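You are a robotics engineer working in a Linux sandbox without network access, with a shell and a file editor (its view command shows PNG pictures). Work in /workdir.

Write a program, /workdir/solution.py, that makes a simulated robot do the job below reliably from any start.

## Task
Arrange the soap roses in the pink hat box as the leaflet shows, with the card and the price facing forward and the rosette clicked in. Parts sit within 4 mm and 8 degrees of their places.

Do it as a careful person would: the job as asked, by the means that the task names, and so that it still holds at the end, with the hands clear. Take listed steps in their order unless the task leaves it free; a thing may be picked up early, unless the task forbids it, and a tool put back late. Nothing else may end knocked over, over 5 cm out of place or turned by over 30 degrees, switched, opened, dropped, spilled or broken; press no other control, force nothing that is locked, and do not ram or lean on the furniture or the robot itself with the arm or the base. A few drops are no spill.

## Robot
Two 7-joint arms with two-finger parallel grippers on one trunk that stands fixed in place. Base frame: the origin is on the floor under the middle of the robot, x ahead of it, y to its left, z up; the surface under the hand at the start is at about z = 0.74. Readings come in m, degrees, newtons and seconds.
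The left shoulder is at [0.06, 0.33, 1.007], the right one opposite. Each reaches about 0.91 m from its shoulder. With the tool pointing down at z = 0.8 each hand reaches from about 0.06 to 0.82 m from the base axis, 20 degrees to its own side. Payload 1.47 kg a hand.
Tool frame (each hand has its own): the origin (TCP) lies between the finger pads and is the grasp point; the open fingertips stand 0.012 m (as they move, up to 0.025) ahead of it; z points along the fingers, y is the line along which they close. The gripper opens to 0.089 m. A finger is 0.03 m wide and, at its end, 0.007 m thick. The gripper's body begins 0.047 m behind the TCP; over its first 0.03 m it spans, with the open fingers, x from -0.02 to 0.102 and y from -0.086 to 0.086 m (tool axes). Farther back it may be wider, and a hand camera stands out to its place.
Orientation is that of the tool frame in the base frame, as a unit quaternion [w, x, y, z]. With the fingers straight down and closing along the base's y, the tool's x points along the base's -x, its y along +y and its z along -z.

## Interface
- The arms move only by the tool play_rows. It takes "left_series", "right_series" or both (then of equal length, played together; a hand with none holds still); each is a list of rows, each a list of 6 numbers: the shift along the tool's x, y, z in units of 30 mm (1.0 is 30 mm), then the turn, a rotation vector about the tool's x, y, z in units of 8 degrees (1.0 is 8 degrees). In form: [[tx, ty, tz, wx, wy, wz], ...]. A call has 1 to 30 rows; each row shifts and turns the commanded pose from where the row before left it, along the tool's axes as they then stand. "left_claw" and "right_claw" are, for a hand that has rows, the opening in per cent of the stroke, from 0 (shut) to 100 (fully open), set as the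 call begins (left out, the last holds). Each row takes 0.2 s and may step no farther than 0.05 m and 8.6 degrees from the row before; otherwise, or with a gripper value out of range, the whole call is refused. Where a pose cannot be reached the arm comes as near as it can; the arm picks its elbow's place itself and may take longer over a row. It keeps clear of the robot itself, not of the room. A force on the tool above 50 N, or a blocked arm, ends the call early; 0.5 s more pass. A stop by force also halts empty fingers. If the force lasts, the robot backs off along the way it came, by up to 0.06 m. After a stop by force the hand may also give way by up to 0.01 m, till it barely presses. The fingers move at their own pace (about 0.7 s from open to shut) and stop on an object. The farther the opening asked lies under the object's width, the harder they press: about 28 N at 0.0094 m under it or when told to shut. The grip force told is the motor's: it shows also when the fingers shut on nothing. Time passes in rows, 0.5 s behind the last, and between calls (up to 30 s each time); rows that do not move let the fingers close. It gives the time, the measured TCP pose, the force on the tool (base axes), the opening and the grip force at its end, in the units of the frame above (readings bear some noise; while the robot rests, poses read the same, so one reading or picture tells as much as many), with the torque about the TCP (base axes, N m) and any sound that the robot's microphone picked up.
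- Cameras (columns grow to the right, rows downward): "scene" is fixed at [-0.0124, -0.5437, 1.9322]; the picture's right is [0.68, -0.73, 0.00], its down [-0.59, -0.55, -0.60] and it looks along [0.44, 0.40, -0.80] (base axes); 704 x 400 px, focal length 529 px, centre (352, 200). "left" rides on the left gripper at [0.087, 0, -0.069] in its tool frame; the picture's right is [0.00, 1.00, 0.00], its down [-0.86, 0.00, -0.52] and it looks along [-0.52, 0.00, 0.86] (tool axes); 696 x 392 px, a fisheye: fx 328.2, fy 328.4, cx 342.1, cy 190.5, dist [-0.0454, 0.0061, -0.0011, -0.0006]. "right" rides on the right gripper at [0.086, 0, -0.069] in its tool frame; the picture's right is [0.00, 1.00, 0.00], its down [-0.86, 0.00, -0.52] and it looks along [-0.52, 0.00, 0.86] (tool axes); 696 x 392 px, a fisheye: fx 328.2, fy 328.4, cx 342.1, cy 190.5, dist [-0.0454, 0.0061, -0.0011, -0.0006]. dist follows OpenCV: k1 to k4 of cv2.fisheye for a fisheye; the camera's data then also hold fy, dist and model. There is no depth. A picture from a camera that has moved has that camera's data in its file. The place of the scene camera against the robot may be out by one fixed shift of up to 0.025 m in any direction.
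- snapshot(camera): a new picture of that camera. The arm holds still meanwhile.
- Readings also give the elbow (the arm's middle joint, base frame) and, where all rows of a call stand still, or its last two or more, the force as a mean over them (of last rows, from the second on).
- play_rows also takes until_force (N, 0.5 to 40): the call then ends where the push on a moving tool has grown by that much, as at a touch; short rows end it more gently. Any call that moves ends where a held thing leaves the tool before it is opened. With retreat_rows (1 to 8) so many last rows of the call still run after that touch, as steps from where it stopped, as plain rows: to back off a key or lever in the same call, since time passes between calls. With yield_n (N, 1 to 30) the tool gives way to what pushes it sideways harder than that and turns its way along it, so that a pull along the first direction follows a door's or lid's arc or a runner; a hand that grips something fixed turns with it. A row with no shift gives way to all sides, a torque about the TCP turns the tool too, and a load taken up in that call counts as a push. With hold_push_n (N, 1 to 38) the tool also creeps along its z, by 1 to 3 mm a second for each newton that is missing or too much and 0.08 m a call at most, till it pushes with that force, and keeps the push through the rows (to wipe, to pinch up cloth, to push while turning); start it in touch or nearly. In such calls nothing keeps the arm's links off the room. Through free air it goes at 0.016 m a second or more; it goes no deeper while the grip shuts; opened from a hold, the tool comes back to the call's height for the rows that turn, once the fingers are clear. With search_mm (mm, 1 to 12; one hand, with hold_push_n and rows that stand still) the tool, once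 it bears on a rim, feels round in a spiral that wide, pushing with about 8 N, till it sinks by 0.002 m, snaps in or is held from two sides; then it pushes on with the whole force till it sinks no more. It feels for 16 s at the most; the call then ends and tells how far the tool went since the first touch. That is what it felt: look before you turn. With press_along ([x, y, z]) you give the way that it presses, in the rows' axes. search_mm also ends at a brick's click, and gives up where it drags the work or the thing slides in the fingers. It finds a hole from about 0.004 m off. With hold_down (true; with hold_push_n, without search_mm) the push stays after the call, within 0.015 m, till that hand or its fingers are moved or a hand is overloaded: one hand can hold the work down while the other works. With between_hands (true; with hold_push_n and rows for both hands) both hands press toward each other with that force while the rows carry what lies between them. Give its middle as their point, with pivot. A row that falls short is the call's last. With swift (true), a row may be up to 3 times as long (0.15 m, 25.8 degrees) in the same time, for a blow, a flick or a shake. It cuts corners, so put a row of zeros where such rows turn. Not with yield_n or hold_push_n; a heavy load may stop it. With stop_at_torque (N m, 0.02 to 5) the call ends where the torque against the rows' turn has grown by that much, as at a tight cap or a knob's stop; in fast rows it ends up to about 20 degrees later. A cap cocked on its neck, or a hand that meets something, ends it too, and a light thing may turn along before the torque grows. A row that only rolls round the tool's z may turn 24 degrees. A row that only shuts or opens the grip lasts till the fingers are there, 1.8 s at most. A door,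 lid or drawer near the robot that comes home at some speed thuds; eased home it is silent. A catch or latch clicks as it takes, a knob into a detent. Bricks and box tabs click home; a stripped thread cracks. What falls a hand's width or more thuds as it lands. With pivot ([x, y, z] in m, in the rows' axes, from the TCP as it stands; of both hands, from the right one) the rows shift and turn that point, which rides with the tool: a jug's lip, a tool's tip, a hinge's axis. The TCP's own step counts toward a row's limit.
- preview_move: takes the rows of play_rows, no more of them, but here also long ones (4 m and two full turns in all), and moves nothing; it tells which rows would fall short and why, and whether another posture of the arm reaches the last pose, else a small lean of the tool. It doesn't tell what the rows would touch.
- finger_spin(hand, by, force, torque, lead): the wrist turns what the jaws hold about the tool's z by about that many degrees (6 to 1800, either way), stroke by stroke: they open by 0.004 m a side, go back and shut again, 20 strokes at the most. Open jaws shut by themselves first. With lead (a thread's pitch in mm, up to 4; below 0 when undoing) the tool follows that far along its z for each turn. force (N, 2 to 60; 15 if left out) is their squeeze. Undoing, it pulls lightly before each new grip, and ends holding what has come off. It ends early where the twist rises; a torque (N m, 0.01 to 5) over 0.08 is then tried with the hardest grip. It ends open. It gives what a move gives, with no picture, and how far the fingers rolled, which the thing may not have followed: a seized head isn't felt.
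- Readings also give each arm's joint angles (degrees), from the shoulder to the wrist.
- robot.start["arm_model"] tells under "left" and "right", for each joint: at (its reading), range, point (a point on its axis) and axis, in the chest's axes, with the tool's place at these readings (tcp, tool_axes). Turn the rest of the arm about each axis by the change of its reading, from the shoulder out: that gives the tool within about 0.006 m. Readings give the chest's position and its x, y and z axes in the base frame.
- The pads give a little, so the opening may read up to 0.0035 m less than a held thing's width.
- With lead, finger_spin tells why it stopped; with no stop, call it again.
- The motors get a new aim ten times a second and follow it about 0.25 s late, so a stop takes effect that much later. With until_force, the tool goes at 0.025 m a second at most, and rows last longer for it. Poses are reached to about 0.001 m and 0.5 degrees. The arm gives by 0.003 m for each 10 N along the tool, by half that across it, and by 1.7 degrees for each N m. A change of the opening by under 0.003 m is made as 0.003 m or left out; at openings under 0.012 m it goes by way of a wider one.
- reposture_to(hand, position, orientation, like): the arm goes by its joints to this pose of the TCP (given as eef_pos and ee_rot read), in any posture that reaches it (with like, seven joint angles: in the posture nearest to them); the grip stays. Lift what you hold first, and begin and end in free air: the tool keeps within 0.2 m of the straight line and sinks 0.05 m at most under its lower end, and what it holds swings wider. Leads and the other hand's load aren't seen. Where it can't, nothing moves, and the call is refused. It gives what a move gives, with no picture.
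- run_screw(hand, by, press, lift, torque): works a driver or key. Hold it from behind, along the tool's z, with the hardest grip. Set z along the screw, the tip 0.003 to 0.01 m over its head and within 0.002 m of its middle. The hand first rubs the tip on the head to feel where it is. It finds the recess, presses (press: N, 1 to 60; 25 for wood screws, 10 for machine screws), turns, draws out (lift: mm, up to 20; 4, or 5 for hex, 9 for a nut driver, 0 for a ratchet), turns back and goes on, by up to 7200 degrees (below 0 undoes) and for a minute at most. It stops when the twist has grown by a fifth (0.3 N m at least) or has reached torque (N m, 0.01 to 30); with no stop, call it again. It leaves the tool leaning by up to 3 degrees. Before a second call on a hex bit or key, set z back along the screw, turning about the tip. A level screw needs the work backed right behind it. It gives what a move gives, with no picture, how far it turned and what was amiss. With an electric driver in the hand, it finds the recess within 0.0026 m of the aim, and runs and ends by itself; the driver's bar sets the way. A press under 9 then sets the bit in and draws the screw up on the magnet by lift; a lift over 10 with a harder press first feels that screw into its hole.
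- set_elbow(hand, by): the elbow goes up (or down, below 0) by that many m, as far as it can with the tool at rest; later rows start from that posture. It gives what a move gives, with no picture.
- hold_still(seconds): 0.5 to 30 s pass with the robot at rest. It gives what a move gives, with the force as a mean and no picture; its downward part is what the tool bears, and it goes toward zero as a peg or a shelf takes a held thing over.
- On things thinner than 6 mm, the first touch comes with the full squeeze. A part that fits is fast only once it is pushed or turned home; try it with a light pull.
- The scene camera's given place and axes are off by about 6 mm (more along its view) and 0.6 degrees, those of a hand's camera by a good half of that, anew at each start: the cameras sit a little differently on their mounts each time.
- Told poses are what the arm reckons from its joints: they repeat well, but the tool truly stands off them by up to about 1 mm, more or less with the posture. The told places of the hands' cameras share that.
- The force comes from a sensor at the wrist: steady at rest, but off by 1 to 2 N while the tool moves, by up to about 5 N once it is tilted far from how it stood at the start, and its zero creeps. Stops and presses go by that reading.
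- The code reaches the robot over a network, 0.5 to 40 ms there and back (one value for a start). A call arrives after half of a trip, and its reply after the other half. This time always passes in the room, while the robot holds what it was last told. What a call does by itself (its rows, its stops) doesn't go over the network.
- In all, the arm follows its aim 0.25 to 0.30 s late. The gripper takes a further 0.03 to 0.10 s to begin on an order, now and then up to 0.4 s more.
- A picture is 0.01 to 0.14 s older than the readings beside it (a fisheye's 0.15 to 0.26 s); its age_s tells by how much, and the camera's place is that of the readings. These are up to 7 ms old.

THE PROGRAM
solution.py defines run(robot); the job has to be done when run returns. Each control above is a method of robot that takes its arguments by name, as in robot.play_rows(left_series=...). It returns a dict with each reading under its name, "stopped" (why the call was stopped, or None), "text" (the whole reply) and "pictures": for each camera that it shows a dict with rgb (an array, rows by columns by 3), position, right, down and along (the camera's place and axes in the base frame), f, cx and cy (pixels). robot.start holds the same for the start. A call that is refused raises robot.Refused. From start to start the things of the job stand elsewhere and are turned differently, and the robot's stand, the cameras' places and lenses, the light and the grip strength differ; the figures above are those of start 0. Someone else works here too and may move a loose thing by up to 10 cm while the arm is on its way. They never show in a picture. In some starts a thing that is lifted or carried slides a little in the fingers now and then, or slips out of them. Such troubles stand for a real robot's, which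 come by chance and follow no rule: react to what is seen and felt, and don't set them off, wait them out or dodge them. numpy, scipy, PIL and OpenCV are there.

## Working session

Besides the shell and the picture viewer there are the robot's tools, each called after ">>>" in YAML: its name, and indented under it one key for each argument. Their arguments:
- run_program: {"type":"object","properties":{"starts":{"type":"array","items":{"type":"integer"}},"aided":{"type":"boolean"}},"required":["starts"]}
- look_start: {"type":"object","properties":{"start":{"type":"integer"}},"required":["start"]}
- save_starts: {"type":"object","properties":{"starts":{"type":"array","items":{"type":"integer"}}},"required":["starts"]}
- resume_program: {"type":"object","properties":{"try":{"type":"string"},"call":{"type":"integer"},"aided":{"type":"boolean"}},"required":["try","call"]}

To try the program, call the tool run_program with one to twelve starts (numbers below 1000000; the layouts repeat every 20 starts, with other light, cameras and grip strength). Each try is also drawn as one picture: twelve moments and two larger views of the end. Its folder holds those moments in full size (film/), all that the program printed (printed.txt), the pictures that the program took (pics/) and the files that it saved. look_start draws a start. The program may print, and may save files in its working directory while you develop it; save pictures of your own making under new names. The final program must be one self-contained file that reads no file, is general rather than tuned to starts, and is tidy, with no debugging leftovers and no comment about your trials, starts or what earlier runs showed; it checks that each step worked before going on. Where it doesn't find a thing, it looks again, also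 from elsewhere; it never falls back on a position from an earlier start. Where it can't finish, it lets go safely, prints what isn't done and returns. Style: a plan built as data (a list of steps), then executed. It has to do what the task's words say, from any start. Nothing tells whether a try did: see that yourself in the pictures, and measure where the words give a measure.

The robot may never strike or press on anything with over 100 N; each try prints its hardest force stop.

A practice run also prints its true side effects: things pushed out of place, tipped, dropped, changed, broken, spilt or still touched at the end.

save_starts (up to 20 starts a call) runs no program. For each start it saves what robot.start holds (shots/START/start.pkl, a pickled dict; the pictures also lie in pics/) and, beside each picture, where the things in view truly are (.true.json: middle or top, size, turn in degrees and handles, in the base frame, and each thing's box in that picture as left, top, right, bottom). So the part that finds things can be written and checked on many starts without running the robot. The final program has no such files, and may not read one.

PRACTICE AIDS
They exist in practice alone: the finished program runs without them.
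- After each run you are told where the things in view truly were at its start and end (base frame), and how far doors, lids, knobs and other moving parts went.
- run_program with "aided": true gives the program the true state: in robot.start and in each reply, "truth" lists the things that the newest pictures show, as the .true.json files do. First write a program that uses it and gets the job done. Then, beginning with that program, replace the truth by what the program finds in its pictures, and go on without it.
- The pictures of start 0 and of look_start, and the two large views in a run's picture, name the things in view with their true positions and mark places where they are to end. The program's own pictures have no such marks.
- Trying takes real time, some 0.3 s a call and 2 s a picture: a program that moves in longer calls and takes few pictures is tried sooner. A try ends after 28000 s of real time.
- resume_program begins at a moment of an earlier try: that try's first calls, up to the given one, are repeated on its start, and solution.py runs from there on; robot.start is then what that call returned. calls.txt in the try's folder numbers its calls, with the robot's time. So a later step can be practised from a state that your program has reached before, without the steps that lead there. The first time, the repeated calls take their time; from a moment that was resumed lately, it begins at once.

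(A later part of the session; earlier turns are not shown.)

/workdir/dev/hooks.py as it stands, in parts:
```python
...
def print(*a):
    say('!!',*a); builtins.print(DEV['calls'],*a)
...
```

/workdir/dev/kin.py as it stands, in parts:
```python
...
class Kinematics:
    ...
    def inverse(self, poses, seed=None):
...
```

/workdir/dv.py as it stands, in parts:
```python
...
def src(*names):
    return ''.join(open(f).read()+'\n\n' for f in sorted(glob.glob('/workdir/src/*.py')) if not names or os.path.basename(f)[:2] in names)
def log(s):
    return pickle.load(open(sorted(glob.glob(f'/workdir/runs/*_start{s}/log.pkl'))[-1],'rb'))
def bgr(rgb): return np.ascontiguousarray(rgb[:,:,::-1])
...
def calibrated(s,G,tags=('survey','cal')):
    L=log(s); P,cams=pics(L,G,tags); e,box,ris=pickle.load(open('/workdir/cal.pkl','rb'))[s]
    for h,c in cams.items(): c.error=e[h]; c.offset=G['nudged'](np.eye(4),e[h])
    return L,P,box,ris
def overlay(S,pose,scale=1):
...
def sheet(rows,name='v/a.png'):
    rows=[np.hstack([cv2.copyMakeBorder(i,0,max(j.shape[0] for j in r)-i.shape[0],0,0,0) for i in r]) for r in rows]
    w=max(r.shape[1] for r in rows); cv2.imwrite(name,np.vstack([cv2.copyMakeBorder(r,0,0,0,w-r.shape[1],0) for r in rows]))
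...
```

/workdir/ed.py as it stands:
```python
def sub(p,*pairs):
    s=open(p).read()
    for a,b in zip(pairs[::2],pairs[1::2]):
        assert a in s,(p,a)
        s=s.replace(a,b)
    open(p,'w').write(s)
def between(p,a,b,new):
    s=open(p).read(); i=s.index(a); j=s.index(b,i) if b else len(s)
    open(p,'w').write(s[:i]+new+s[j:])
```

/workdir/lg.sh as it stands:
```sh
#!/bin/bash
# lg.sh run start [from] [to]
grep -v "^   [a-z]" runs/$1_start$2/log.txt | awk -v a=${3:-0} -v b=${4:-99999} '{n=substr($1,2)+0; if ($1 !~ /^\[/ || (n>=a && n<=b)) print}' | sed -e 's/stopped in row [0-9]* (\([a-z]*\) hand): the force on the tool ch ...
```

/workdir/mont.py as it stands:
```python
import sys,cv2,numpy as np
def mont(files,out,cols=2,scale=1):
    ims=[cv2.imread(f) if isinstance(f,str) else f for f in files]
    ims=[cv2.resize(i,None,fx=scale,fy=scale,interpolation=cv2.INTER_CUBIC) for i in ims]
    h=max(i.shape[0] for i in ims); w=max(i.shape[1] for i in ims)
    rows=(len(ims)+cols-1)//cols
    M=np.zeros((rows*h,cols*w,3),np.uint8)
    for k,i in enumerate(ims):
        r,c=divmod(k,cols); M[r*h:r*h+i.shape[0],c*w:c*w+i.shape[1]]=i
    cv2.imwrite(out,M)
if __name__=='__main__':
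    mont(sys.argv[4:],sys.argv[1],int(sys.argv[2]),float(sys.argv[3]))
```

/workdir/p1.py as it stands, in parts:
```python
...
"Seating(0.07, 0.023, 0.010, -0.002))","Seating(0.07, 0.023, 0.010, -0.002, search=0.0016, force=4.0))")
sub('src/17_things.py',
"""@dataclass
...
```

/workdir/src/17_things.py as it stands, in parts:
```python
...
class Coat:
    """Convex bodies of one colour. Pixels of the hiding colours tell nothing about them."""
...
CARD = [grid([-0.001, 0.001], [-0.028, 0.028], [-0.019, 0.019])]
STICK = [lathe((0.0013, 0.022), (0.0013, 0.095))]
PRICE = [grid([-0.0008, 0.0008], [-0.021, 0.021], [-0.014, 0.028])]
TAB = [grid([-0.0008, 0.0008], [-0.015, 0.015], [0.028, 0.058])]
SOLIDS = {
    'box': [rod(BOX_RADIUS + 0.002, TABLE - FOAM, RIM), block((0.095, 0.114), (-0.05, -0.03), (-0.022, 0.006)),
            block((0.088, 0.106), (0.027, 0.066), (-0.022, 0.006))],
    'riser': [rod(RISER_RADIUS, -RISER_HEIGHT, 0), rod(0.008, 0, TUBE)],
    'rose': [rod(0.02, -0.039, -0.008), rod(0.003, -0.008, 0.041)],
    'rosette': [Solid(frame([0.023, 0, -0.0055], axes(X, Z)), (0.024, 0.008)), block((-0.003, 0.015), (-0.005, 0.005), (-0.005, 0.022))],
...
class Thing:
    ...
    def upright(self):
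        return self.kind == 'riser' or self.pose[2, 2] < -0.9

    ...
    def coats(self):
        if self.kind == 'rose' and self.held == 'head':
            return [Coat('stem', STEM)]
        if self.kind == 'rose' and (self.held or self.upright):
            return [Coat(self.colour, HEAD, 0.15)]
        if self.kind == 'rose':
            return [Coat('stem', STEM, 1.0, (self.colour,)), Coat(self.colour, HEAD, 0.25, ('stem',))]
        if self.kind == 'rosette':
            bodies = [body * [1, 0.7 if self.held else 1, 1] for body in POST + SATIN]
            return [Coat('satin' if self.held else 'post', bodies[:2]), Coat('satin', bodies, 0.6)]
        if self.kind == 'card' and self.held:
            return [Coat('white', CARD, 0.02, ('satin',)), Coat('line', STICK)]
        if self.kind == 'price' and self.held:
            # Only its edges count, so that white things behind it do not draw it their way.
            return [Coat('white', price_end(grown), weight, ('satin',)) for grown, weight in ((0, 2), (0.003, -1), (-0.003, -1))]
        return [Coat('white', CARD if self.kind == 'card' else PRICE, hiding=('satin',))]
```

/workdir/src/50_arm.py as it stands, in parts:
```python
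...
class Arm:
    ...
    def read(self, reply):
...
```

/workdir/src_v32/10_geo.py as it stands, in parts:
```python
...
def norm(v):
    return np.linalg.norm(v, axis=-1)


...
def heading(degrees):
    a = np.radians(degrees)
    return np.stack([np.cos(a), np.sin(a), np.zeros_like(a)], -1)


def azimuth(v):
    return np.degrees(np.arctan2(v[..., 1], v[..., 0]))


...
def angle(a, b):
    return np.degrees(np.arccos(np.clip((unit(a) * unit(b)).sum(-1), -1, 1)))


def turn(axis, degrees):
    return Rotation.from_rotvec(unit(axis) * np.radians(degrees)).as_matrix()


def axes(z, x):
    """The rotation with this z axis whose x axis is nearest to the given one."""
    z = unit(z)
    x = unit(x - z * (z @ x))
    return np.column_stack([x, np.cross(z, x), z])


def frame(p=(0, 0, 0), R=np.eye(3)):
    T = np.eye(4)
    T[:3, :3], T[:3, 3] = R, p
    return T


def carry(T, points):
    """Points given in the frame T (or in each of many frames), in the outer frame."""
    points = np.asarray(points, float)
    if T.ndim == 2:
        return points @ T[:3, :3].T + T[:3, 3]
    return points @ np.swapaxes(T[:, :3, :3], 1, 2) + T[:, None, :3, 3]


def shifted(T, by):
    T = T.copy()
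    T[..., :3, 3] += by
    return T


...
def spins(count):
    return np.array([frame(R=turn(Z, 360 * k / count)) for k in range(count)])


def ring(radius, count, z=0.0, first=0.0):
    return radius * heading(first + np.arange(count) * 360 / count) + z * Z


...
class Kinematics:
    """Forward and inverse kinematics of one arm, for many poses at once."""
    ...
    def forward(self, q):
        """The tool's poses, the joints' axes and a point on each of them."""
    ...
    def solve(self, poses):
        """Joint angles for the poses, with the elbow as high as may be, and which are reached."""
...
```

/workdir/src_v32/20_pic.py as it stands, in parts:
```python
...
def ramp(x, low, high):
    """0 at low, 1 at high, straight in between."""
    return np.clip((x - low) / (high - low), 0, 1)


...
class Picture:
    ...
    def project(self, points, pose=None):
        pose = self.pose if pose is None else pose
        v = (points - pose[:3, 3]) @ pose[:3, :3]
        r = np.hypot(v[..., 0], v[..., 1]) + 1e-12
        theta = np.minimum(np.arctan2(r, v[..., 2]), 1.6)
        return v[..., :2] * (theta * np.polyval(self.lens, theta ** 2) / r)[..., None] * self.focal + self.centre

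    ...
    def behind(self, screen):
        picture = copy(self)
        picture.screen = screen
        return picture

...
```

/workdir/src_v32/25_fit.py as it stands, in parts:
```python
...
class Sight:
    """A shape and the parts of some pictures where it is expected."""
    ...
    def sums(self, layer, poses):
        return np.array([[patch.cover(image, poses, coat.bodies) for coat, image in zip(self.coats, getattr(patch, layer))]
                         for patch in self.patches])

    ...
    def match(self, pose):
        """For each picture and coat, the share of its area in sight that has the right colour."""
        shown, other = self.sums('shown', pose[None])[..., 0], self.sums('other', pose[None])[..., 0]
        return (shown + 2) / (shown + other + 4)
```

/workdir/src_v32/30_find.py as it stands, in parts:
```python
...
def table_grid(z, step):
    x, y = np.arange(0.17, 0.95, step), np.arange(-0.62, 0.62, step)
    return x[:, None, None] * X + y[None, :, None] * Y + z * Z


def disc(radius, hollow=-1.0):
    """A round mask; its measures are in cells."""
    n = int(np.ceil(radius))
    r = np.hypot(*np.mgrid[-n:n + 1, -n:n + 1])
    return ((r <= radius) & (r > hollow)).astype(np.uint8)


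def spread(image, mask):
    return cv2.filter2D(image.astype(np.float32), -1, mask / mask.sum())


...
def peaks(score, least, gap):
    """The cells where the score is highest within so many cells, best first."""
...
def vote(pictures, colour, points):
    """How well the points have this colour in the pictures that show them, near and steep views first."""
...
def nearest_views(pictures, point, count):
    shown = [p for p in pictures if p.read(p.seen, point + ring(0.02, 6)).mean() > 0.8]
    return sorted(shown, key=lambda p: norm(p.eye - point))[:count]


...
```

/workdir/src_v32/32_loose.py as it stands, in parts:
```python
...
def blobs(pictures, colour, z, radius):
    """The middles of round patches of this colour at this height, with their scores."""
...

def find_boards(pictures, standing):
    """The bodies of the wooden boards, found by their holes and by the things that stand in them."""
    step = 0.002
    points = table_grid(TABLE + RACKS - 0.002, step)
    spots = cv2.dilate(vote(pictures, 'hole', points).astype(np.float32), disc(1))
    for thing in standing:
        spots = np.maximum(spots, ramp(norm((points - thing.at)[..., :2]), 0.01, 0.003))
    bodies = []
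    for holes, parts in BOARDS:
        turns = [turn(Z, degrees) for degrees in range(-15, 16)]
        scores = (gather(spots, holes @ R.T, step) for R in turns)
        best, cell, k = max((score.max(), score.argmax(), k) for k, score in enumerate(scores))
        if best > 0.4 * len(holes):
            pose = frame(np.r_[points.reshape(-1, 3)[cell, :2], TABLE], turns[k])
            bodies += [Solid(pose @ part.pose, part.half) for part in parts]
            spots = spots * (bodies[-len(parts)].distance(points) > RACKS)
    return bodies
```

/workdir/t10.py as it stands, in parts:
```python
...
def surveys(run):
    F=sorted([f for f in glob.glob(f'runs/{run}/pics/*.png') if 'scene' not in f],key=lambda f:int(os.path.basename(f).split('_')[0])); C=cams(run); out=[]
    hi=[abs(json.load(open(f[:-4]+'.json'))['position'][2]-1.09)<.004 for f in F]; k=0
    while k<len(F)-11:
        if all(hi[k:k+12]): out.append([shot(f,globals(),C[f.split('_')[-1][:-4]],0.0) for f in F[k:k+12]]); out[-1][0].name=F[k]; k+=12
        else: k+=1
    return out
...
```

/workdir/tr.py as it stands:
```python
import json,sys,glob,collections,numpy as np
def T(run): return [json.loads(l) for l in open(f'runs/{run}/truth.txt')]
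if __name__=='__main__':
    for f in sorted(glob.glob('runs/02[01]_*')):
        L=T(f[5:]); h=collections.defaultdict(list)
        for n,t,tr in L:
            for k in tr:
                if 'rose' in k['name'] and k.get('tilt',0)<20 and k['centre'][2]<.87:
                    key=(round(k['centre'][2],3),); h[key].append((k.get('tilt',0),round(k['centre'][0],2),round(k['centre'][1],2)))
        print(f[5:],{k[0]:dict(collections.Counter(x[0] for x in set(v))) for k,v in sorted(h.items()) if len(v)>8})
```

```bash
cd /workdir && cat > t26.py <<'EOF'
from t10 import *
rows=[]
for run,k,at in (('026_start79',1,[.55,-.26,.75]),('032_start111',-1,None),('032_start107',-1,None)):
    S=surveys(run); print(run,[os.path.basename(s[0].name) for s in S]); P=S[k]
    if at is None:
        pts=table_grid(TABLE+.003,.002); w=vote(P,'white',pts); sc=spread(w,disc(8))-spread(w,disc(28,23))
        c=peaks(sc,.5,20); print([(pts[i].round(3),round(float(sc[i]),2)) for i in c])
        at=pts[c[0]]
    at=np.array(at); row=[]
    for p in nearest_views(P,at,4):
        u=p.project(at).astype(int); im=cv2.copyMakeBorder(bgr(p.rgb),90,90,90,90,0)[u[1]:u[1]+180,u[0]:u[0]+180]
        row.append(cv2.resize(im,None,fx=1.6,fy=1.6,interpolation=cv2.INTER_CUBIC))
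    rows.append(row)
sheet(rows)
EOF
python t26.py
```

```text
026_start79 ['011_left.png', '257_left.png', '298_left.png', '338_left.png', '378_left.png', '418_left.png', '457_left.png', '1116_left.png', '1238_left.png', '1363_left.png', '1420_left.png', '1478_left.png', '1537_left.png', '1595_left.png', '1652_left.png', '1704_left.png', '1761_left.png', '1815_left.png', '1936_left.png', '2000_left.png', '2060_left.png', '2177_left.png', '2290_left.png']
032_start111 ['011_left.png', '564_left.png', '1151_left.png', '1242_left.png', '1319_left.png', '1413_left.png', '1503_left.png', '1581_left.png']
[(array([0.852, 0.34 , 0.743]), 0.75), (array([0.17 , 0.46 , 0.743]), 0.66), (array([ 0.91 , -0.564,  0.743]), 0.64), (array([ 0.746, -0.564,  0.743]), 0.64), (array([ 0.522, -0.044,  0.743]), 0.6), (array([ 0.78 , -0.19 ,  0.743]), 0.55), (array([0.758, 0.194, 0.743]), 0.54), (array([ 0.272, -0.494,  0.743]), 0.53), (array([ 0.776, -0.074,  0.743]), 0.52)]
032_start107 ['011_left.png', '235_left.png', '277_left.png', '317_left.png', '357_left.png', '410_left.png', '451_left.png', '490_left.png', '530_left.png', '569_left.png', '608_left.png', '647_left.png', '686_left.png', '785_left.png', '860_left.png', '937_left.png', '1012_left.png', '1088_left.png', '1165_left.png']
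[(array([0.17 , 0.458, 0.743]), 0.85), (array([0.716, 0.462, 0.743]), 0.85), (array([0.484, 0.038, 0.743]), 0.83), (array([0.17 , 0.584, 0.743]), 0.82), (array([0.56 , 0.444, 0.743]), 0.75), (array([0.86 , 0.36 , 0.743]), 0.75), (array([ 0.788, -0.154,  0.743]), 0.65), (array([ 0.91 , -0.558,  0.743]), 0.63), (array([ 0.75 , -0.56 ,  0.743]), 0.62), (array([0.948, 0.364, 0.743]), 0.56), (array([0.784, 0.216, 0.743]), 0.54), (array([ 0.544, -0.584,  0.743]), 0.5), (array([0.32 , 0.074, 0.743]), 0.5), (array([ 0.784, -0.034,  0.743]), 0.5)]
```

View /workdir/v/a.png

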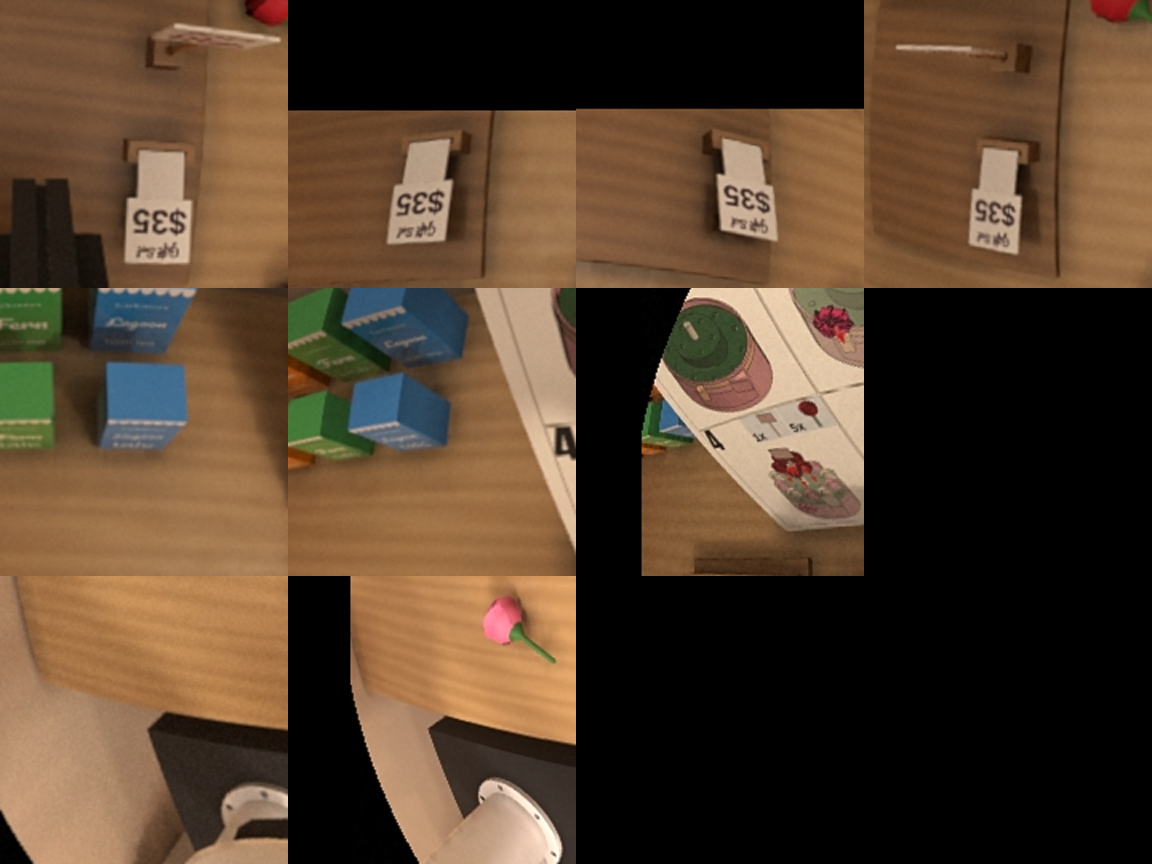

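```bash
cd /workdir && for a in "026 72 700 713" "026 75 945 957" "026 77 475 487" "032 111 497 509" "032 112 378 390"; do echo "== $a"; ./lg.sh $a | grep -E "PLAN|claw|fit" | cut -c1-120; done
cat > t27.py <<'EOF'
from dv import *
exec(src())
R=log(20)['start']; K=Kinematics(R['arm_model']['right'],np.array(R['chest position']))
for p in ([.2,-.49,.765],[.24,-.48,.765],[.3,-.45,.765],[.25,-.3,.765]):
    T=shifted(frame(R=axes(-Z,X))@spins(8),p); q,ok=K.solve(T); print(p,ok.astype(int),np.degrees(q[ok][:1]).round())
for az in (0,15,30,45):
  for up in (Z,-Z):
    z=heading(az); Rm=np.column_stack([np.cross(up,z),up,z]); T=np.array([frame(np.array([.183,-.49,.741])-d*z,Rm) for d in (.025,.08)]); q,ok=K.solve(T)
    print(az,up[2],'cam side',Rm[:,0].round(1),ok,np.degrees(q[0]).round(),K.forward(q)[2][0,[3,4,6]].round(2).tolist())
EOF
python t27.py
```

```text
== 026 72 700 713
[704 994s 1410r] fit fit_0704_35.jpg cream at [0.3901 0.0794 0.941 ] moved [-0.1 0.2 -0.7] [0.1 0. 0. ] match [[0.96]] t
[708 1002s 1419r] claw right 0.033 0.0393
== 026 75 945 957
[948 1345s 1903r] fit fit_0948_58.jpg red at [0.39 0.08 0.9387] moved [-1. -0.3 1. ] [-0.3 0.6 0.1] match [[0.88]] true-
[952 1353s 1911r] claw right 0.033 0.0396
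== 026 77 475 487
[478 666s 1011r] fit fit_0478_26.jpg pink at [0.4492 0.0783 0.9395] moved [-0.9 -1. -1.2] [-0.5 0.7 -0. ] match [[0.92]]
[482 674s 1019r] claw right 0.033 0.0395
== 032 111 497 509
[500 702s 801r] fit fit_0500_29.jpg pink at [0.3914 0.0804 0.9381] moved [-0.9 1.1 2.3] [0.3 0.5 0.1] match [[0.89]] tru
[504 710s 808r] claw right 0.033 0.0396
== 032 112 378 390
[380 519s 596r] fit fit_0380_17.jpg pink at [ 0.4489 -0.0809 0.9391] moved [-0.4 1.2 1.1] [0.4 0.9 0.1] match [[0.91]] t
[385 528s 604r] claw left 0.033 0.0392
[0.2, -0.49, 0.765] [0 0 0 0 0 0 0 0] []
[0.24, -0.48, 0.765] [0 0 0 0 0 0 0 0] []
[0.3, -0.45, 0.765] [0 0 0 0 0 0 0 0] []
[0.25, -0.3, 0.765] [0 0 0 0 0 0 0 0] []
0 1.0 cam side [0. 1. 0.] [ True  True] [-130.   48.    0.  149.   51.   80.   78.] [[-0.1, -0.52, 1.17], [-0.09, -0.51, 0.82], [0.01, -0.49, 0.74]]
0 -1.0 cam side [ 0. -1.  0.] [ True  True] [-130.   48.    0.  149.   51.   80. -102.] [[-0.1, -0.52, 1.17], [-0.09, -0.51, 0.82], [0.01, -0.49, 0.74]]
15 1.0 cam side [-0.3  1.   0. ] [ True  True] [-120.   47.    0.  141.   45.   84.   84.] [[-0.07, -0.55, 1.17], [-0.08, -0.57, 0.82], [0.01, -0.54, 0.74]]
15 -1.0 cam side [ 0.3 -1.   0. ] [ True  True] [-120.   47.    0.  141.   45.   84.  -96.] [[-0.07, -0.55, 1.17], [-0.08, -0.57, 0.82], [0.01, -0.54, 0.74]]
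30 1.0 cam side [-0.5  0.9  0. ] [ True  True] [-111.   48.    0.  134.   39.   88.   89.] [[-0.03, -0.57, 1.16], [-0.05, -0.63, 0.82], [0.03, -0.58, 0.74]]
30 -1.0 cam side [ 0.5 -0.9  0. ] [ True  True] [-111.   48.    0.  134.   39.   88.  -91.] [[-0.03, -0.57, 1.16], [-0.05, -0.63, 0.82], [0.03, -0.58, 0.74]]
45 1.0 cam side [-0.7  0.7  0. ] [ True  True] [-101.   50.    0.  126.   34.   93.   92.] [[0.01, -0.58, 1.15], [-0.01, -0.68, 0.82], [0.06, -0.61, 0.74]]
45 -1.0 cam side [ 0.7 -0.7  0. ] [ True  True] [-101.   50.    0.  126.   34.   93.  -88.] [[0.01, -0.58, 1.15], [-0.01, -0.68, 0.82], [0.06, -0.61, 0.74]]
```

```bash
cd /workdir && cat > p2.py <<'EOF'
from ed import *
sub('src/17_things.py',
"""        return [Coat('white', CARD if self.kind == 'card' else PRICE, hiding=('satin',))]""",
"""        if self.kind == 'card':
            return [Coat('white', CARD, 1.0, ('satin',))] + [Coat('line', STICK)] * (not self.upright)
        return [Coat('white', PRICE if self.upright else PRICE + TAB, 1.0, ('satin',))]""",
"return self.kind == 'riser' or self.pose[2, 2] < -0.9","return self.kind == 'riser' or bool(self.pose[2, 2] < -0.9)")
sub('src/32_loose.py',
"""def find_boards(""",'''def lying_sheet(pictures, kind, middle):
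    """The sheet that lies or leans with its face near this point."""
    def fitted(pose, slack, step, rounds):
        sight = Sight(Thing(kind, pose).coats, pictures, pose, step=step)
        pose = sight.fit(pose, slack * np.array([0.005, 0.004, 0.004, 0.2, 0.2, 0.15]), pose @ inverse(face), rounds)
        return pose, sight

    def best(fits):
        return max(fits, key=lambda fit: fit[1].score(fit[0][None])[0])

    face = frame(-0.012 * Z if kind == 'price' else 0 * Z)
    pose, _ = best([fitted(frame(middle, axes(way, Z)) @ face, 1, 0.001, 10) for way in ring(1, 8)])
    pose, sight = best([fitted(pose @ inverse(face) @ frame(R=turn(X, by)) @ face, 0.5, 0.0005, 18) for by in (0, 180)])
    around = carry(pose @ SOLIDS[kind][0].pose, ring(0.048, 16)[:, ::-1])
    alone = 1 - vote(pictures, 'white', around).mean()
    return Thing(kind, pose, score=ramp(np.median(sight.match(pose)[:, 0]), 0.6, 0.85) * ramp(alone, 0.5, 1))


def find_lying_sheets(pictures, kind):
    guesses = []
    for middle, score in sorted(blobs(pictures, 'white', TABLE + 0.004, 0.024) + blobs(pictures, 'white', TABLE + 0.025, 0.024), key=lambda blob: -blob[1]):
        on_bench = vote(pictures, 'wood', middle * [1, 1, 0] + ring(0.06, 16, TABLE)).mean() > 0.3
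        if on_bench and all(norm((middle - other)[:2]) > 0.03 for other in guesses):
            guesses.append(middle)
    return [lying_sheet(views, kind, middle) for middle in guesses if (views := nearest_views(pictures, middle, 3))]


def find_boards(''')
EOF
python p2.py; cat > t28.py <<'EOF'
from t10 import *
import time
rows=[]
for run,k,kind,box in (('026_start79',1,'price',[.625,.05,.83]),('032_start111',-1,'card',None),('032_start107',-1,'price',None)):
    P=surveys(run)[k]; t=time.time()
    F=sorted(find_lying_sheets(P,kind),key=lambda t:-t.score); print(run,'%.1fs'%(time.time()-t))
    for f in F: print('  ',f.at.round(4),'az %.0f tilt %.0f'%(azimuth(f.pose[:3,2]),angle(f.pose[:3,0],Z)),'%.2f'%f.score)
    f=F[0]; S=Sight(f.coats,nearest_views(P,f.at,3),f.pose); print(S.match(f.pose).T); rows.append([cv2.resize(i,(190,190)) for i in overlay(S,f.pose)])
sheet(rows)
EOF
python t28.py
```

```text
026_start79 15.3s
   [ 0.492  -0.2622  0.7833] az -4 tilt 13 0.94
   [0.6099 0.462  0.7441] az -92 tilt 71 0.86
   [0.6905 0.4635 0.7791] az 81 tilt 64 0.73
   [0.6523 0.2328 0.7003] az -65 tilt 51 0.62
   [0.5991 0.3237 0.7347] az -85 tilt 72 0.53
   [ 0.1407 -0.3701  0.7529] az -57 tilt 51 0.49
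   [ 0.1628 -0.2039  0.7733] az 99 tilt 41 0.37
   [ 0.1557 -0.3458  0.7723] az -55 tilt 51 0.35
   [0.5342 0.3317 0.7422] az -95 tilt 61 0.34
   [ 0.1899 -0.0339  0.8052] az -65 tilt 50 0.27
   [0.4147 0.0095 0.7647] az 114 tilt 42 0.25
   [ 0.7731 -0.1455  0.7612] az -8 tilt 23 0.18
   [0.1697 0.1007 0.781 ] az -80 tilt 45 0.17
   [ 0.8466 -0.5643  0.7676] az 8 tilt 41 0.17
   [ 0.5313 -0.5914  0.7656] az -35 tilt 61 0.16
   [0.144  0.4527 0.7756] az 14 tilt 57 0.13
   [0.1751 0.0597 0.787 ] az -80 tilt 46 0.13
   [0.6674 0.3099 0.7364] az -92 tilt 47 0.12
   [0.872  0.3241 0.7285] az 106 tilt 33 0.09
   [ 0.7527 -0.5568  0.7749] az -84 tilt 38 0.06
   [0.1967 0.5396 0.7973] az 57 tilt 51 0.00
   [ 0.8135 -0.0233  0.8055] az -179 tilt 17 0.00
   [0.8125 0.2485 0.7855] az -165 tilt 13 0.00
   [0.778  0.1232 0.7614] az 96 tilt 17 0.00
   [0.8171 0.1352 0.8162] az 175 tilt 13 0.00
   [ 0.7876 -0.5627  0.7688] az 9 tilt 44 0.00
   [ 0.8245 -0.1219  0.8585] az -47 tilt 25 0.00
   [0.2114 0.5839 0.8009] az -146 tilt 53 0.00
   [ 0.8735 -0.1342  0.768 ] az -16 tilt 23 0.00
   [0.1929 0.24   0.8212] az -91 tilt 44 0.00
   [0.4664 0.3666 0.7642] az 32 tilt 57 0.00
   [ 0.5821 -0.4627  0.7658] az 9 tilt 50 0.00
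   [0.5947 0.3561 0.7744] az -86 tilt 62 0.00
[[0.9903 0.9766 0.9875]]
032_start111 29.7s
   [0.6643 0.1339 0.7773] az -111 tilt 48 0.94
   [0.5221 0.3256 0.7562] az -22 tilt 60 0.49
   [ 0.5487 -0.5425  0.774 ] az -78 tilt 58 0.47
   [ 0.5232 -0.0556  0.7464] az -25 tilt 15 0.46
   [0.8559 0.3483 0.7558] az -7 tilt 28 0.40
   [ 0.1564 -0.3753  0.7725] az -158 tilt 55 0.28
   [ 0.1686 -0.3528  0.7881] az -160 tilt 56 0.23
   [0.1679 0.4641 0.7638] az -179 tilt 50 0.20
   [ 0.1753 -0.2462  0.7999] az 150 tilt 43 0.07
   [ 0.7848 -0.1749  0.7507] az 6 tilt 11 0.07
   [0.7703 0.1948 0.7705] az -80 tilt 14 0.05
   [ 0.5582 -0.5865  0.7616] az -44 tilt 67 0.05
   [ 0.5529 -0.6042  0.7229] az -91 tilt 24 0.04
   [ 0.7528 -0.5669  0.7848] az 1 tilt 35 0.03
   [ 0.7532 -0.5671  0.7847] az 2 tilt 35 0.03
   [ 0.8363 -0.5412  0.8097] az -94 tilt 41 0.00
   [ 0.8291 -0.1828  0.8421] az -100 tilt 19 0.00
   [0.1782 0.5284 0.8016] az 97 tilt 57 0.00
   [ 0.8188 -0.0668  0.8505] az -79 tilt 22 0.00
   [0.183  0.4768 0.8261] az 116 tilt 58 0.00
   [ 0.2751 -0.4785  0.7809] az -112 tilt 49 0.00
   [0.1848 0.5734 0.795 ] az 157 tilt 53 0.00
   [ 0.2318 -0.4868  0.7472] az -116 tilt 65 0.00
   [ 0.5881 -0.4616  0.7603] az 177 tilt 44 0.00
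   [ 0.7766 -0.5405  0.8118] az -89 tilt 44 0.00
   [0.7803 0.0787 0.8071] az -86 tilt 17 0.00
   [ 0.8313 -0.1835  0.8465] az 81 tilt 23 0.00
   [0.8124 0.1917 0.8406] az 136 tilt 17 0.00
   [0.5843 0.2131 0.7111] az -34 tilt 62 0.00
   [0.585  0.342  0.7783] az 167 tilt 63 0.00
[[0.9418 0.9258 0.0117]
 [0.0589 0.5163 0.1455]]
032_start107 13.6s
   [0.7188 0.4543 0.7687] az 138 tilt 118 0.86
   [0.5573 0.4271 0.7717] az 90 tilt 30 0.74
   [0.4692 0.0374 0.7558] az 10 tilt 2 0.69
   [0.5267 0.313  0.7278] az -91 tilt 56 0.66
   [0.3393 0.067  0.7836] az 150 tilt 47 0.57
   [0.8649 0.3371 0.7526] az 103 tilt 44 0.35
   [ 0.2066 -0.5173  0.7535] az 128 tilt 64 0.22
   [ 0.1647 -0.3199  0.7803] az -55 tilt 52 0.13
   [ 0.5366 -0.5828  0.767 ] az -28 tilt 61 0.11
   [ 0.7571 -0.5485  0.772 ] az -86 tilt 36 0.06
   [ 0.836  -0.5427  0.8012] az 12 tilt 42 0.06
   [0.1951 0.5432 0.8032] az 53 tilt 52 0.06
   [0.789  0.2316 0.7703] az -71 tilt 28 0.01
   [0.1761 0.4608 0.7606] az -172 tilt 53 0.00
   [0.1938 0.5502 0.8017] az 53 tilt 50 0.00
   [0.1654 0.4794 0.7482] az -164 tilt 56 0.00
   [ 0.1572 -0.3936  0.7668] az 110 tilt 51 0.00
   [ 0.8056 -0.151   0.8199] az -6 tilt 24 0.00
   [ 0.8422 -0.5524  0.7951] az 20 tilt 45 0.00
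   [ 0.8218 -0.0356  0.8223] az 179 tilt 20 0.00
   [ 0.1993 -0.205   0.8246] az -79 tilt 41 0.00
   [ 0.174  -0.0087  0.7872] az -166 tilt 47 0.00
   [ 0.1938 -0.0796  0.8175] az 90 tilt 45 0.00
   [0.8199 0.1119 0.825 ] az 147 tilt 15 0.00
   [ 0.7877 -0.5549  0.769 ] az 8 tilt 43 0.00
   [ 0.8479 -0.5283  0.8561] az -114 tilt 34 0.00
   [ 0.2736 -0.473   0.7506] az -117 tilt 44 0.00
   [0.1815 0.063  0.8064] az -88 tilt 44 0.00
   [0.17   0.1    0.7894] az -92 tilt 45 0.00
   [0.8297 0.2202 0.8431] az -83 tilt 21 0.00
   [0.6404 0.2042 0.756 ] az -67 tilt 53 0.00
   [ 0.5903 -0.4671  0.7421] az 106 tilt 51 0.00
[[0.8178 0.5055 0.6157]]
```

View /workdir/v/a.png

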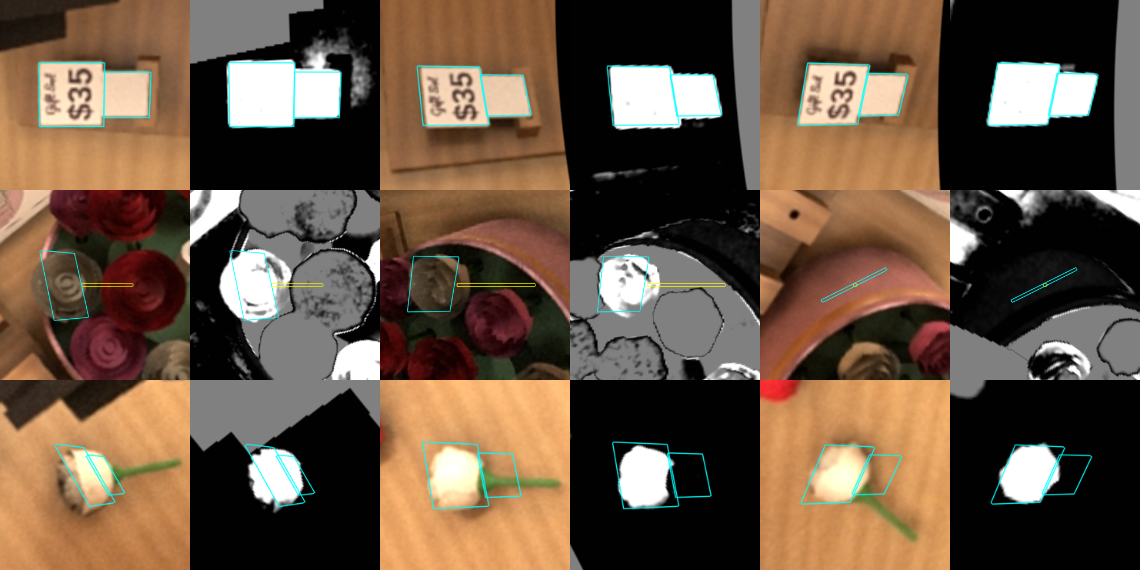

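```bash
cd /workdir && cat > p2.py <<'EOF'
from ed import *
between('src/32_loose.py',"def lying_sheet(","def find_boards(",'''def lying_sheet(pictures, kind, middle):
    """The sheet that lies or leans with its face near this point."""
    def best(starts, slack, step, rounds):
        sights = [Sight(Thing(kind, start).coats, pictures, start @ offset, step=step) for start in starts]
        fits = [(sight.fit(start @ offset, slack, start, rounds), sight) for start, sight in zip(starts, sights)]
        return max(fits, key=lambda fit: fit[1].score(fit[0][None])[0])

    offset = frame(-0.012 * Z if kind == 'price' else 0 * Z)
    pose, _ = best([frame(middle, axes(way, Z)) for way in ring(1, 8)], [0.005, 0.004, 0.004, 0.2, 0.1, 0.05], 0.001, 10)
    pose, sight = best([pose @ inverse(offset) @ frame(R=turn(X, by)) for by in (0, 180)], [0.003] * 3 + [0.08] * 3, 0.0005, 20)
    shown, other = [sight.sums(layer, pose[None])[:, 0].sum() for layer in ('shown', 'other')]
    alone = 1 - vote(pictures, 'white', carry(pose @ SOLIDS[kind][0].pose, ring(0.048, 16)[:, ::-1])).mean()
    broad = ramp(shown / len(pictures), 600, 1100) * ramp(abs(pose[2, 0]), 0.3, 0.7)
    return Thing(kind, pose, score=ramp(shown / (shown + other + 1), 0.75, 0.9) * ramp(alone, 0.5, 0.9) * broad)


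def find_lying_sheets(pictures, kind):
    guesses = []
    for middle, _ in sorted(blobs(pictures, 'white', TABLE + 0.004, 0.024) + blobs(pictures, 'white', TABLE + 0.025, 0.024), key=lambda blob: -blob[1]):
        on_bench = middle[0] > 0.18 and vote(pictures, 'wood', middle * [1, 1, 0] + ring(0.06, 16, TABLE)).mean() > 0.35
        if on_bench and abs(middle[1]) < 0.54 and all(norm((middle - other)[:2]) > 0.03 for other in guesses):
            guesses.append(middle)
    return [lying_sheet(views, kind, middle) for middle in guesses if (views := nearest_views(pictures, middle, 3))]


''')
EOF
python p2.py; grep TRACK runs/032_start111/log.txt | tail -1; grep TRACK runs/032_start107/log.txt | tail -1; cat > t28.py <<'EOF'
from t10 import *
import time
rows=[]
for run,k,kind,top in (('026_start79',1,'price',.822),('032_start111',-1,'card',.86),('032_start107',-1,'price',.822)):
    P=surveys(run)[k]; t=time.time()
    b=[float(v) for v in re.findall(r'TRACK True \[\s*(\S+)\s+(\S+)',open(f'runs/{run}/log.txt').read())[0 if k==1 else -1]]; P=[p.behind(np.r_[b,top]) for p in P]
    F=sorted(find_lying_sheets(P,kind),key=lambda t:-t.score); print(run,len(F),'%.1fs'%(time.time()-t))
    for f in F[:4]: print('  ',f.at.round(4),'az %.0f tilt %.0f'%(azimuth(f.pose[:3,2]),angle(f.pose[:3,0],Z)),'%.2f'%f.score)
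    f=F[0]; S=Sight(f.coats,nearest_views(P,f.at,3),f.pose); print(S.match(f.pose).T); rows.append([cv2.resize(i,(190,190)) for i in overlay(S,f.pose)])
sheet(rows)
EOF
python t28.py
```

```text
[1545 2134s 2353r]   TRACK True [0.6107 0.0798 0.8093] 166.4
[1947 2937s 3258r]   TRACK False [0.6239 0.0562 0.81  ] 170.6
026_start79 22 16.8s
   [ 0.4921 -0.2622  0.7831] az -4 tilt 13 1.00
   [ 0.7732 -0.1458  0.7605] az -8 tilt 22 0.21
   [0.4131 0.0087 0.7624] az 108 tilt 41 0.10
   [0.6522 0.232  0.7009] az -62 tilt 52 0.07
[[0.9903 0.9774 0.9891]]
032_start111 15 29.6s
   [0.8558 0.348  0.7565] az -7 tilt 26 0.50
   [ 0.7849 -0.1749  0.7502] az 6 tilt 10 0.10
   [0.7702 0.1949 0.7642] az -78 tilt 13 0.06
   [ 0.2508 -0.4836  0.7431] az -116 tilt 51 0.00
[[0.9477 0.8922 0.939 ]
 [0.0996 0.0218 0.0782]]
032_start107 17 11.6s
   [0.472  0.0374 0.7566] az 11 tilt 0 0.89
   [0.8645 0.3369 0.7536] az 102 tilt 43 0.45
   [0.5551 0.421  0.777 ] az 83 tilt 27 0.22
   [0.6261 0.1858 0.7647] az 61 tilt 64 0.12
[[0.9374 0.9581 0.9084]]
```

View /workdir/v/a.png

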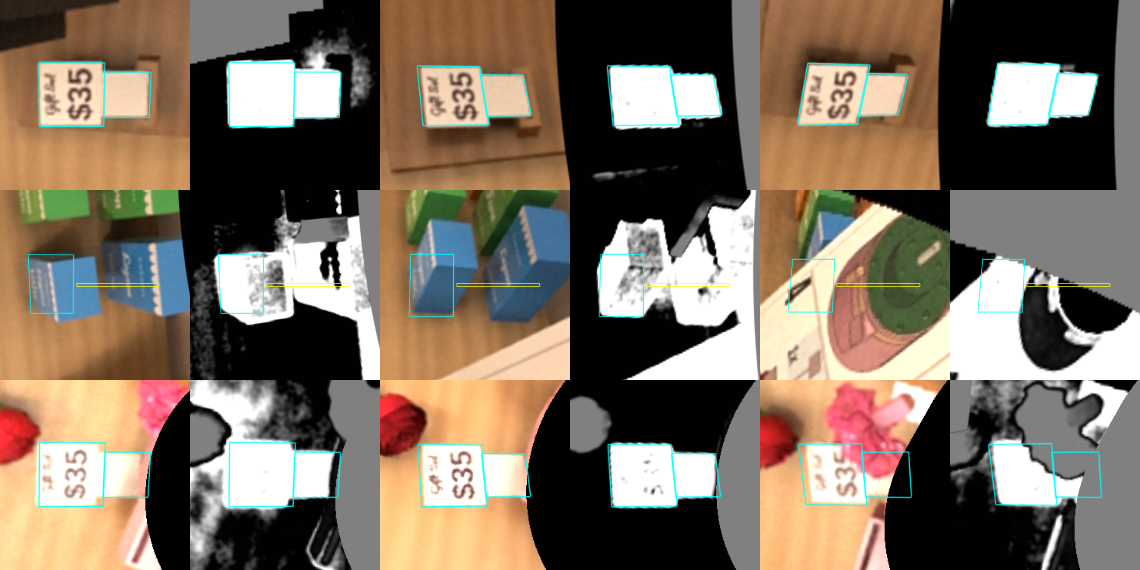

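```bash
cd /workdir && cat > t29.py <<'EOF'
from t10 import *
P=surveys('032_start111')[-1]; P=[p.behind(np.r_[.6107,.0798,.86]) for p in P]
at=np.array([.523,-.05,.745]); print([(m.round(3),round(float(s),2)) for z in (.744,.765) for m,s in blobs(P,'white',z,.024) if norm((m-at)[:2])<.05])
V=nearest_views(P,at,3); f=lying_sheet(V,'card',at); print(f.at,f.pose[:3,0],f.score)
S=Sight(f.coats,V,f.pose); print(S.match(f.pose).T,S.sums('shown',f.pose[None]).T)
sheet([[cv2.resize(i,(380,380)) for i in overlay(S,f.pose)[k::2]] for k in (0,1)])
EOF
python t29.py
```

```text
[(array([ 0.526, -0.04 ,  0.744]), 0.56), (array([ 0.526, -0.048,  0.765]), 0.4)]
[ 0.5233 -0.0558  0.7463] [-0.2593 -0.1137  0.9591] 0.0
[[0.8032 0.7486 0.6651]
 [0.6962 0.7332 0.5765]] [[[1615.4304 1251.0132 1269.9055]
  [  19.6806  187.3501   58.2048]]]
```

View /workdir/v/a.png

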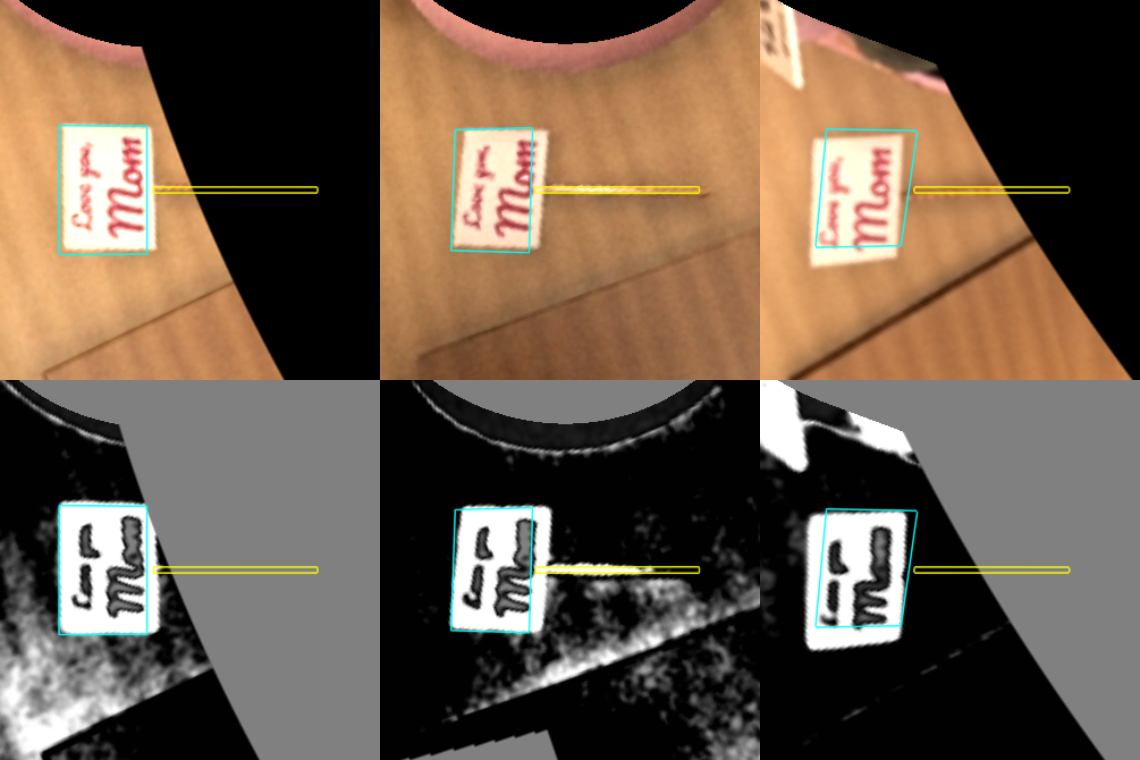

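```bash
cd /workdir && cat > p2.py <<'EOF'
from ed import *
sub('src/17_things.py',
"""        if self.kind == 'card':
            return [Coat('white', CARD, 1.0, ('satin',))] + [Coat('line', STICK)] * (not self.upright)
""","""        if self.kind == 'card':
            return [Coat('white', CARD, 1.0, ('satin',))] if self.upright else [Coat('paper', CARD, 1.0, ('satin',)), Coat('line', STICK)]
""")
sub('src/32_loose.py',"on_bench = middle[0] > 0.18 and","on_bench = 0.18 < middle[0] < 0.76 and")
EOF
python p2.py; python t29.py; python t28.py
```

```text
[(array([ 0.526, -0.04 ,  0.744]), 0.56), (array([ 0.526, -0.048,  0.765]), 0.4)]
[ 0.5252 -0.0556  0.746 ] [-0.1733 -0.004   0.9849] 0.9421379913721253
[[0.9797 0.9712 0.8167]
 [0.6759 0.7713 0.475 ]] [[[2185.4343 1862.2398 1771.0749]
  [  15.3284  198.5419   44.445 ]]]
026_start79 14 9.8s
   [ 0.4921 -0.2622  0.7831] az -4 tilt 13 1.00
   [0.4131 0.0087 0.7624] az 108 tilt 41 0.10
   [0.6522 0.232  0.7009] az -62 tilt 52 0.07
   [0.6905 0.4636 0.7789] az 82 tilt 64 0.06
[[0.9903 0.9774 0.9891]]
032_start111 8 15.0s
   [ 0.5252 -0.0555  0.7457] az -25 tilt 10 0.94
   [ 0.6298 -0.4606  0.7722] az 177 tilt 27 0.60
   [ 0.255  -0.4514  0.7488] az 63 tilt 47 0.00
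   [0.7626 0.1651 0.7541] az 4 tilt 14 0.00
[[0.98   0.9689 0.8209]
 [0.6786 0.7813 0.4456]]
032_start107 11 7.0s
   [0.472  0.0374 0.7566] az 11 tilt 0 0.89
   [0.5551 0.421  0.777 ] az 83 tilt 27 0.22
   [0.6261 0.1858 0.7647] az 61 tilt 64 0.12
   [0.6393 0.2053 0.7604] az -66 tilt 52 0.02
[[0.9374 0.9581 0.9084]]
```

```bash
cd /workdir && cat > t30.py <<'EOF'
from dv import *
exec(src())
rows=[[],[]]
for s in (20,23,26,29,32,35):
    L,P,box,ris=calibrated(s,globals(),('survey',))
    p=[p for p in P if p.hand=='right'][0]
    x,y=np.arange(.3,-.1,-.001),np.arange(-.36,-.72,-.001)
    pts=x[:,None,None]*X+y[None,:,None]*Y+TABLE*Z
    im=bgr(p.read(p.rgb,pts)); 
    for v in (.2,.15,.1,0): cv2.line(im,(0,int((.3-v)*1000)),(12,int((.3-v)*1000)),(0,255,0),1)
    for v in (-.45,-.5,-.6): cv2.line(im,(int((-.36-v)*1000),0),(int((-.36-v)*1000),12),(0,255,0),1)
    rows[len(rows[0])>=3].append(im)
sheet(rows)
EOF
python t30.py
```

```text
(no output)
```

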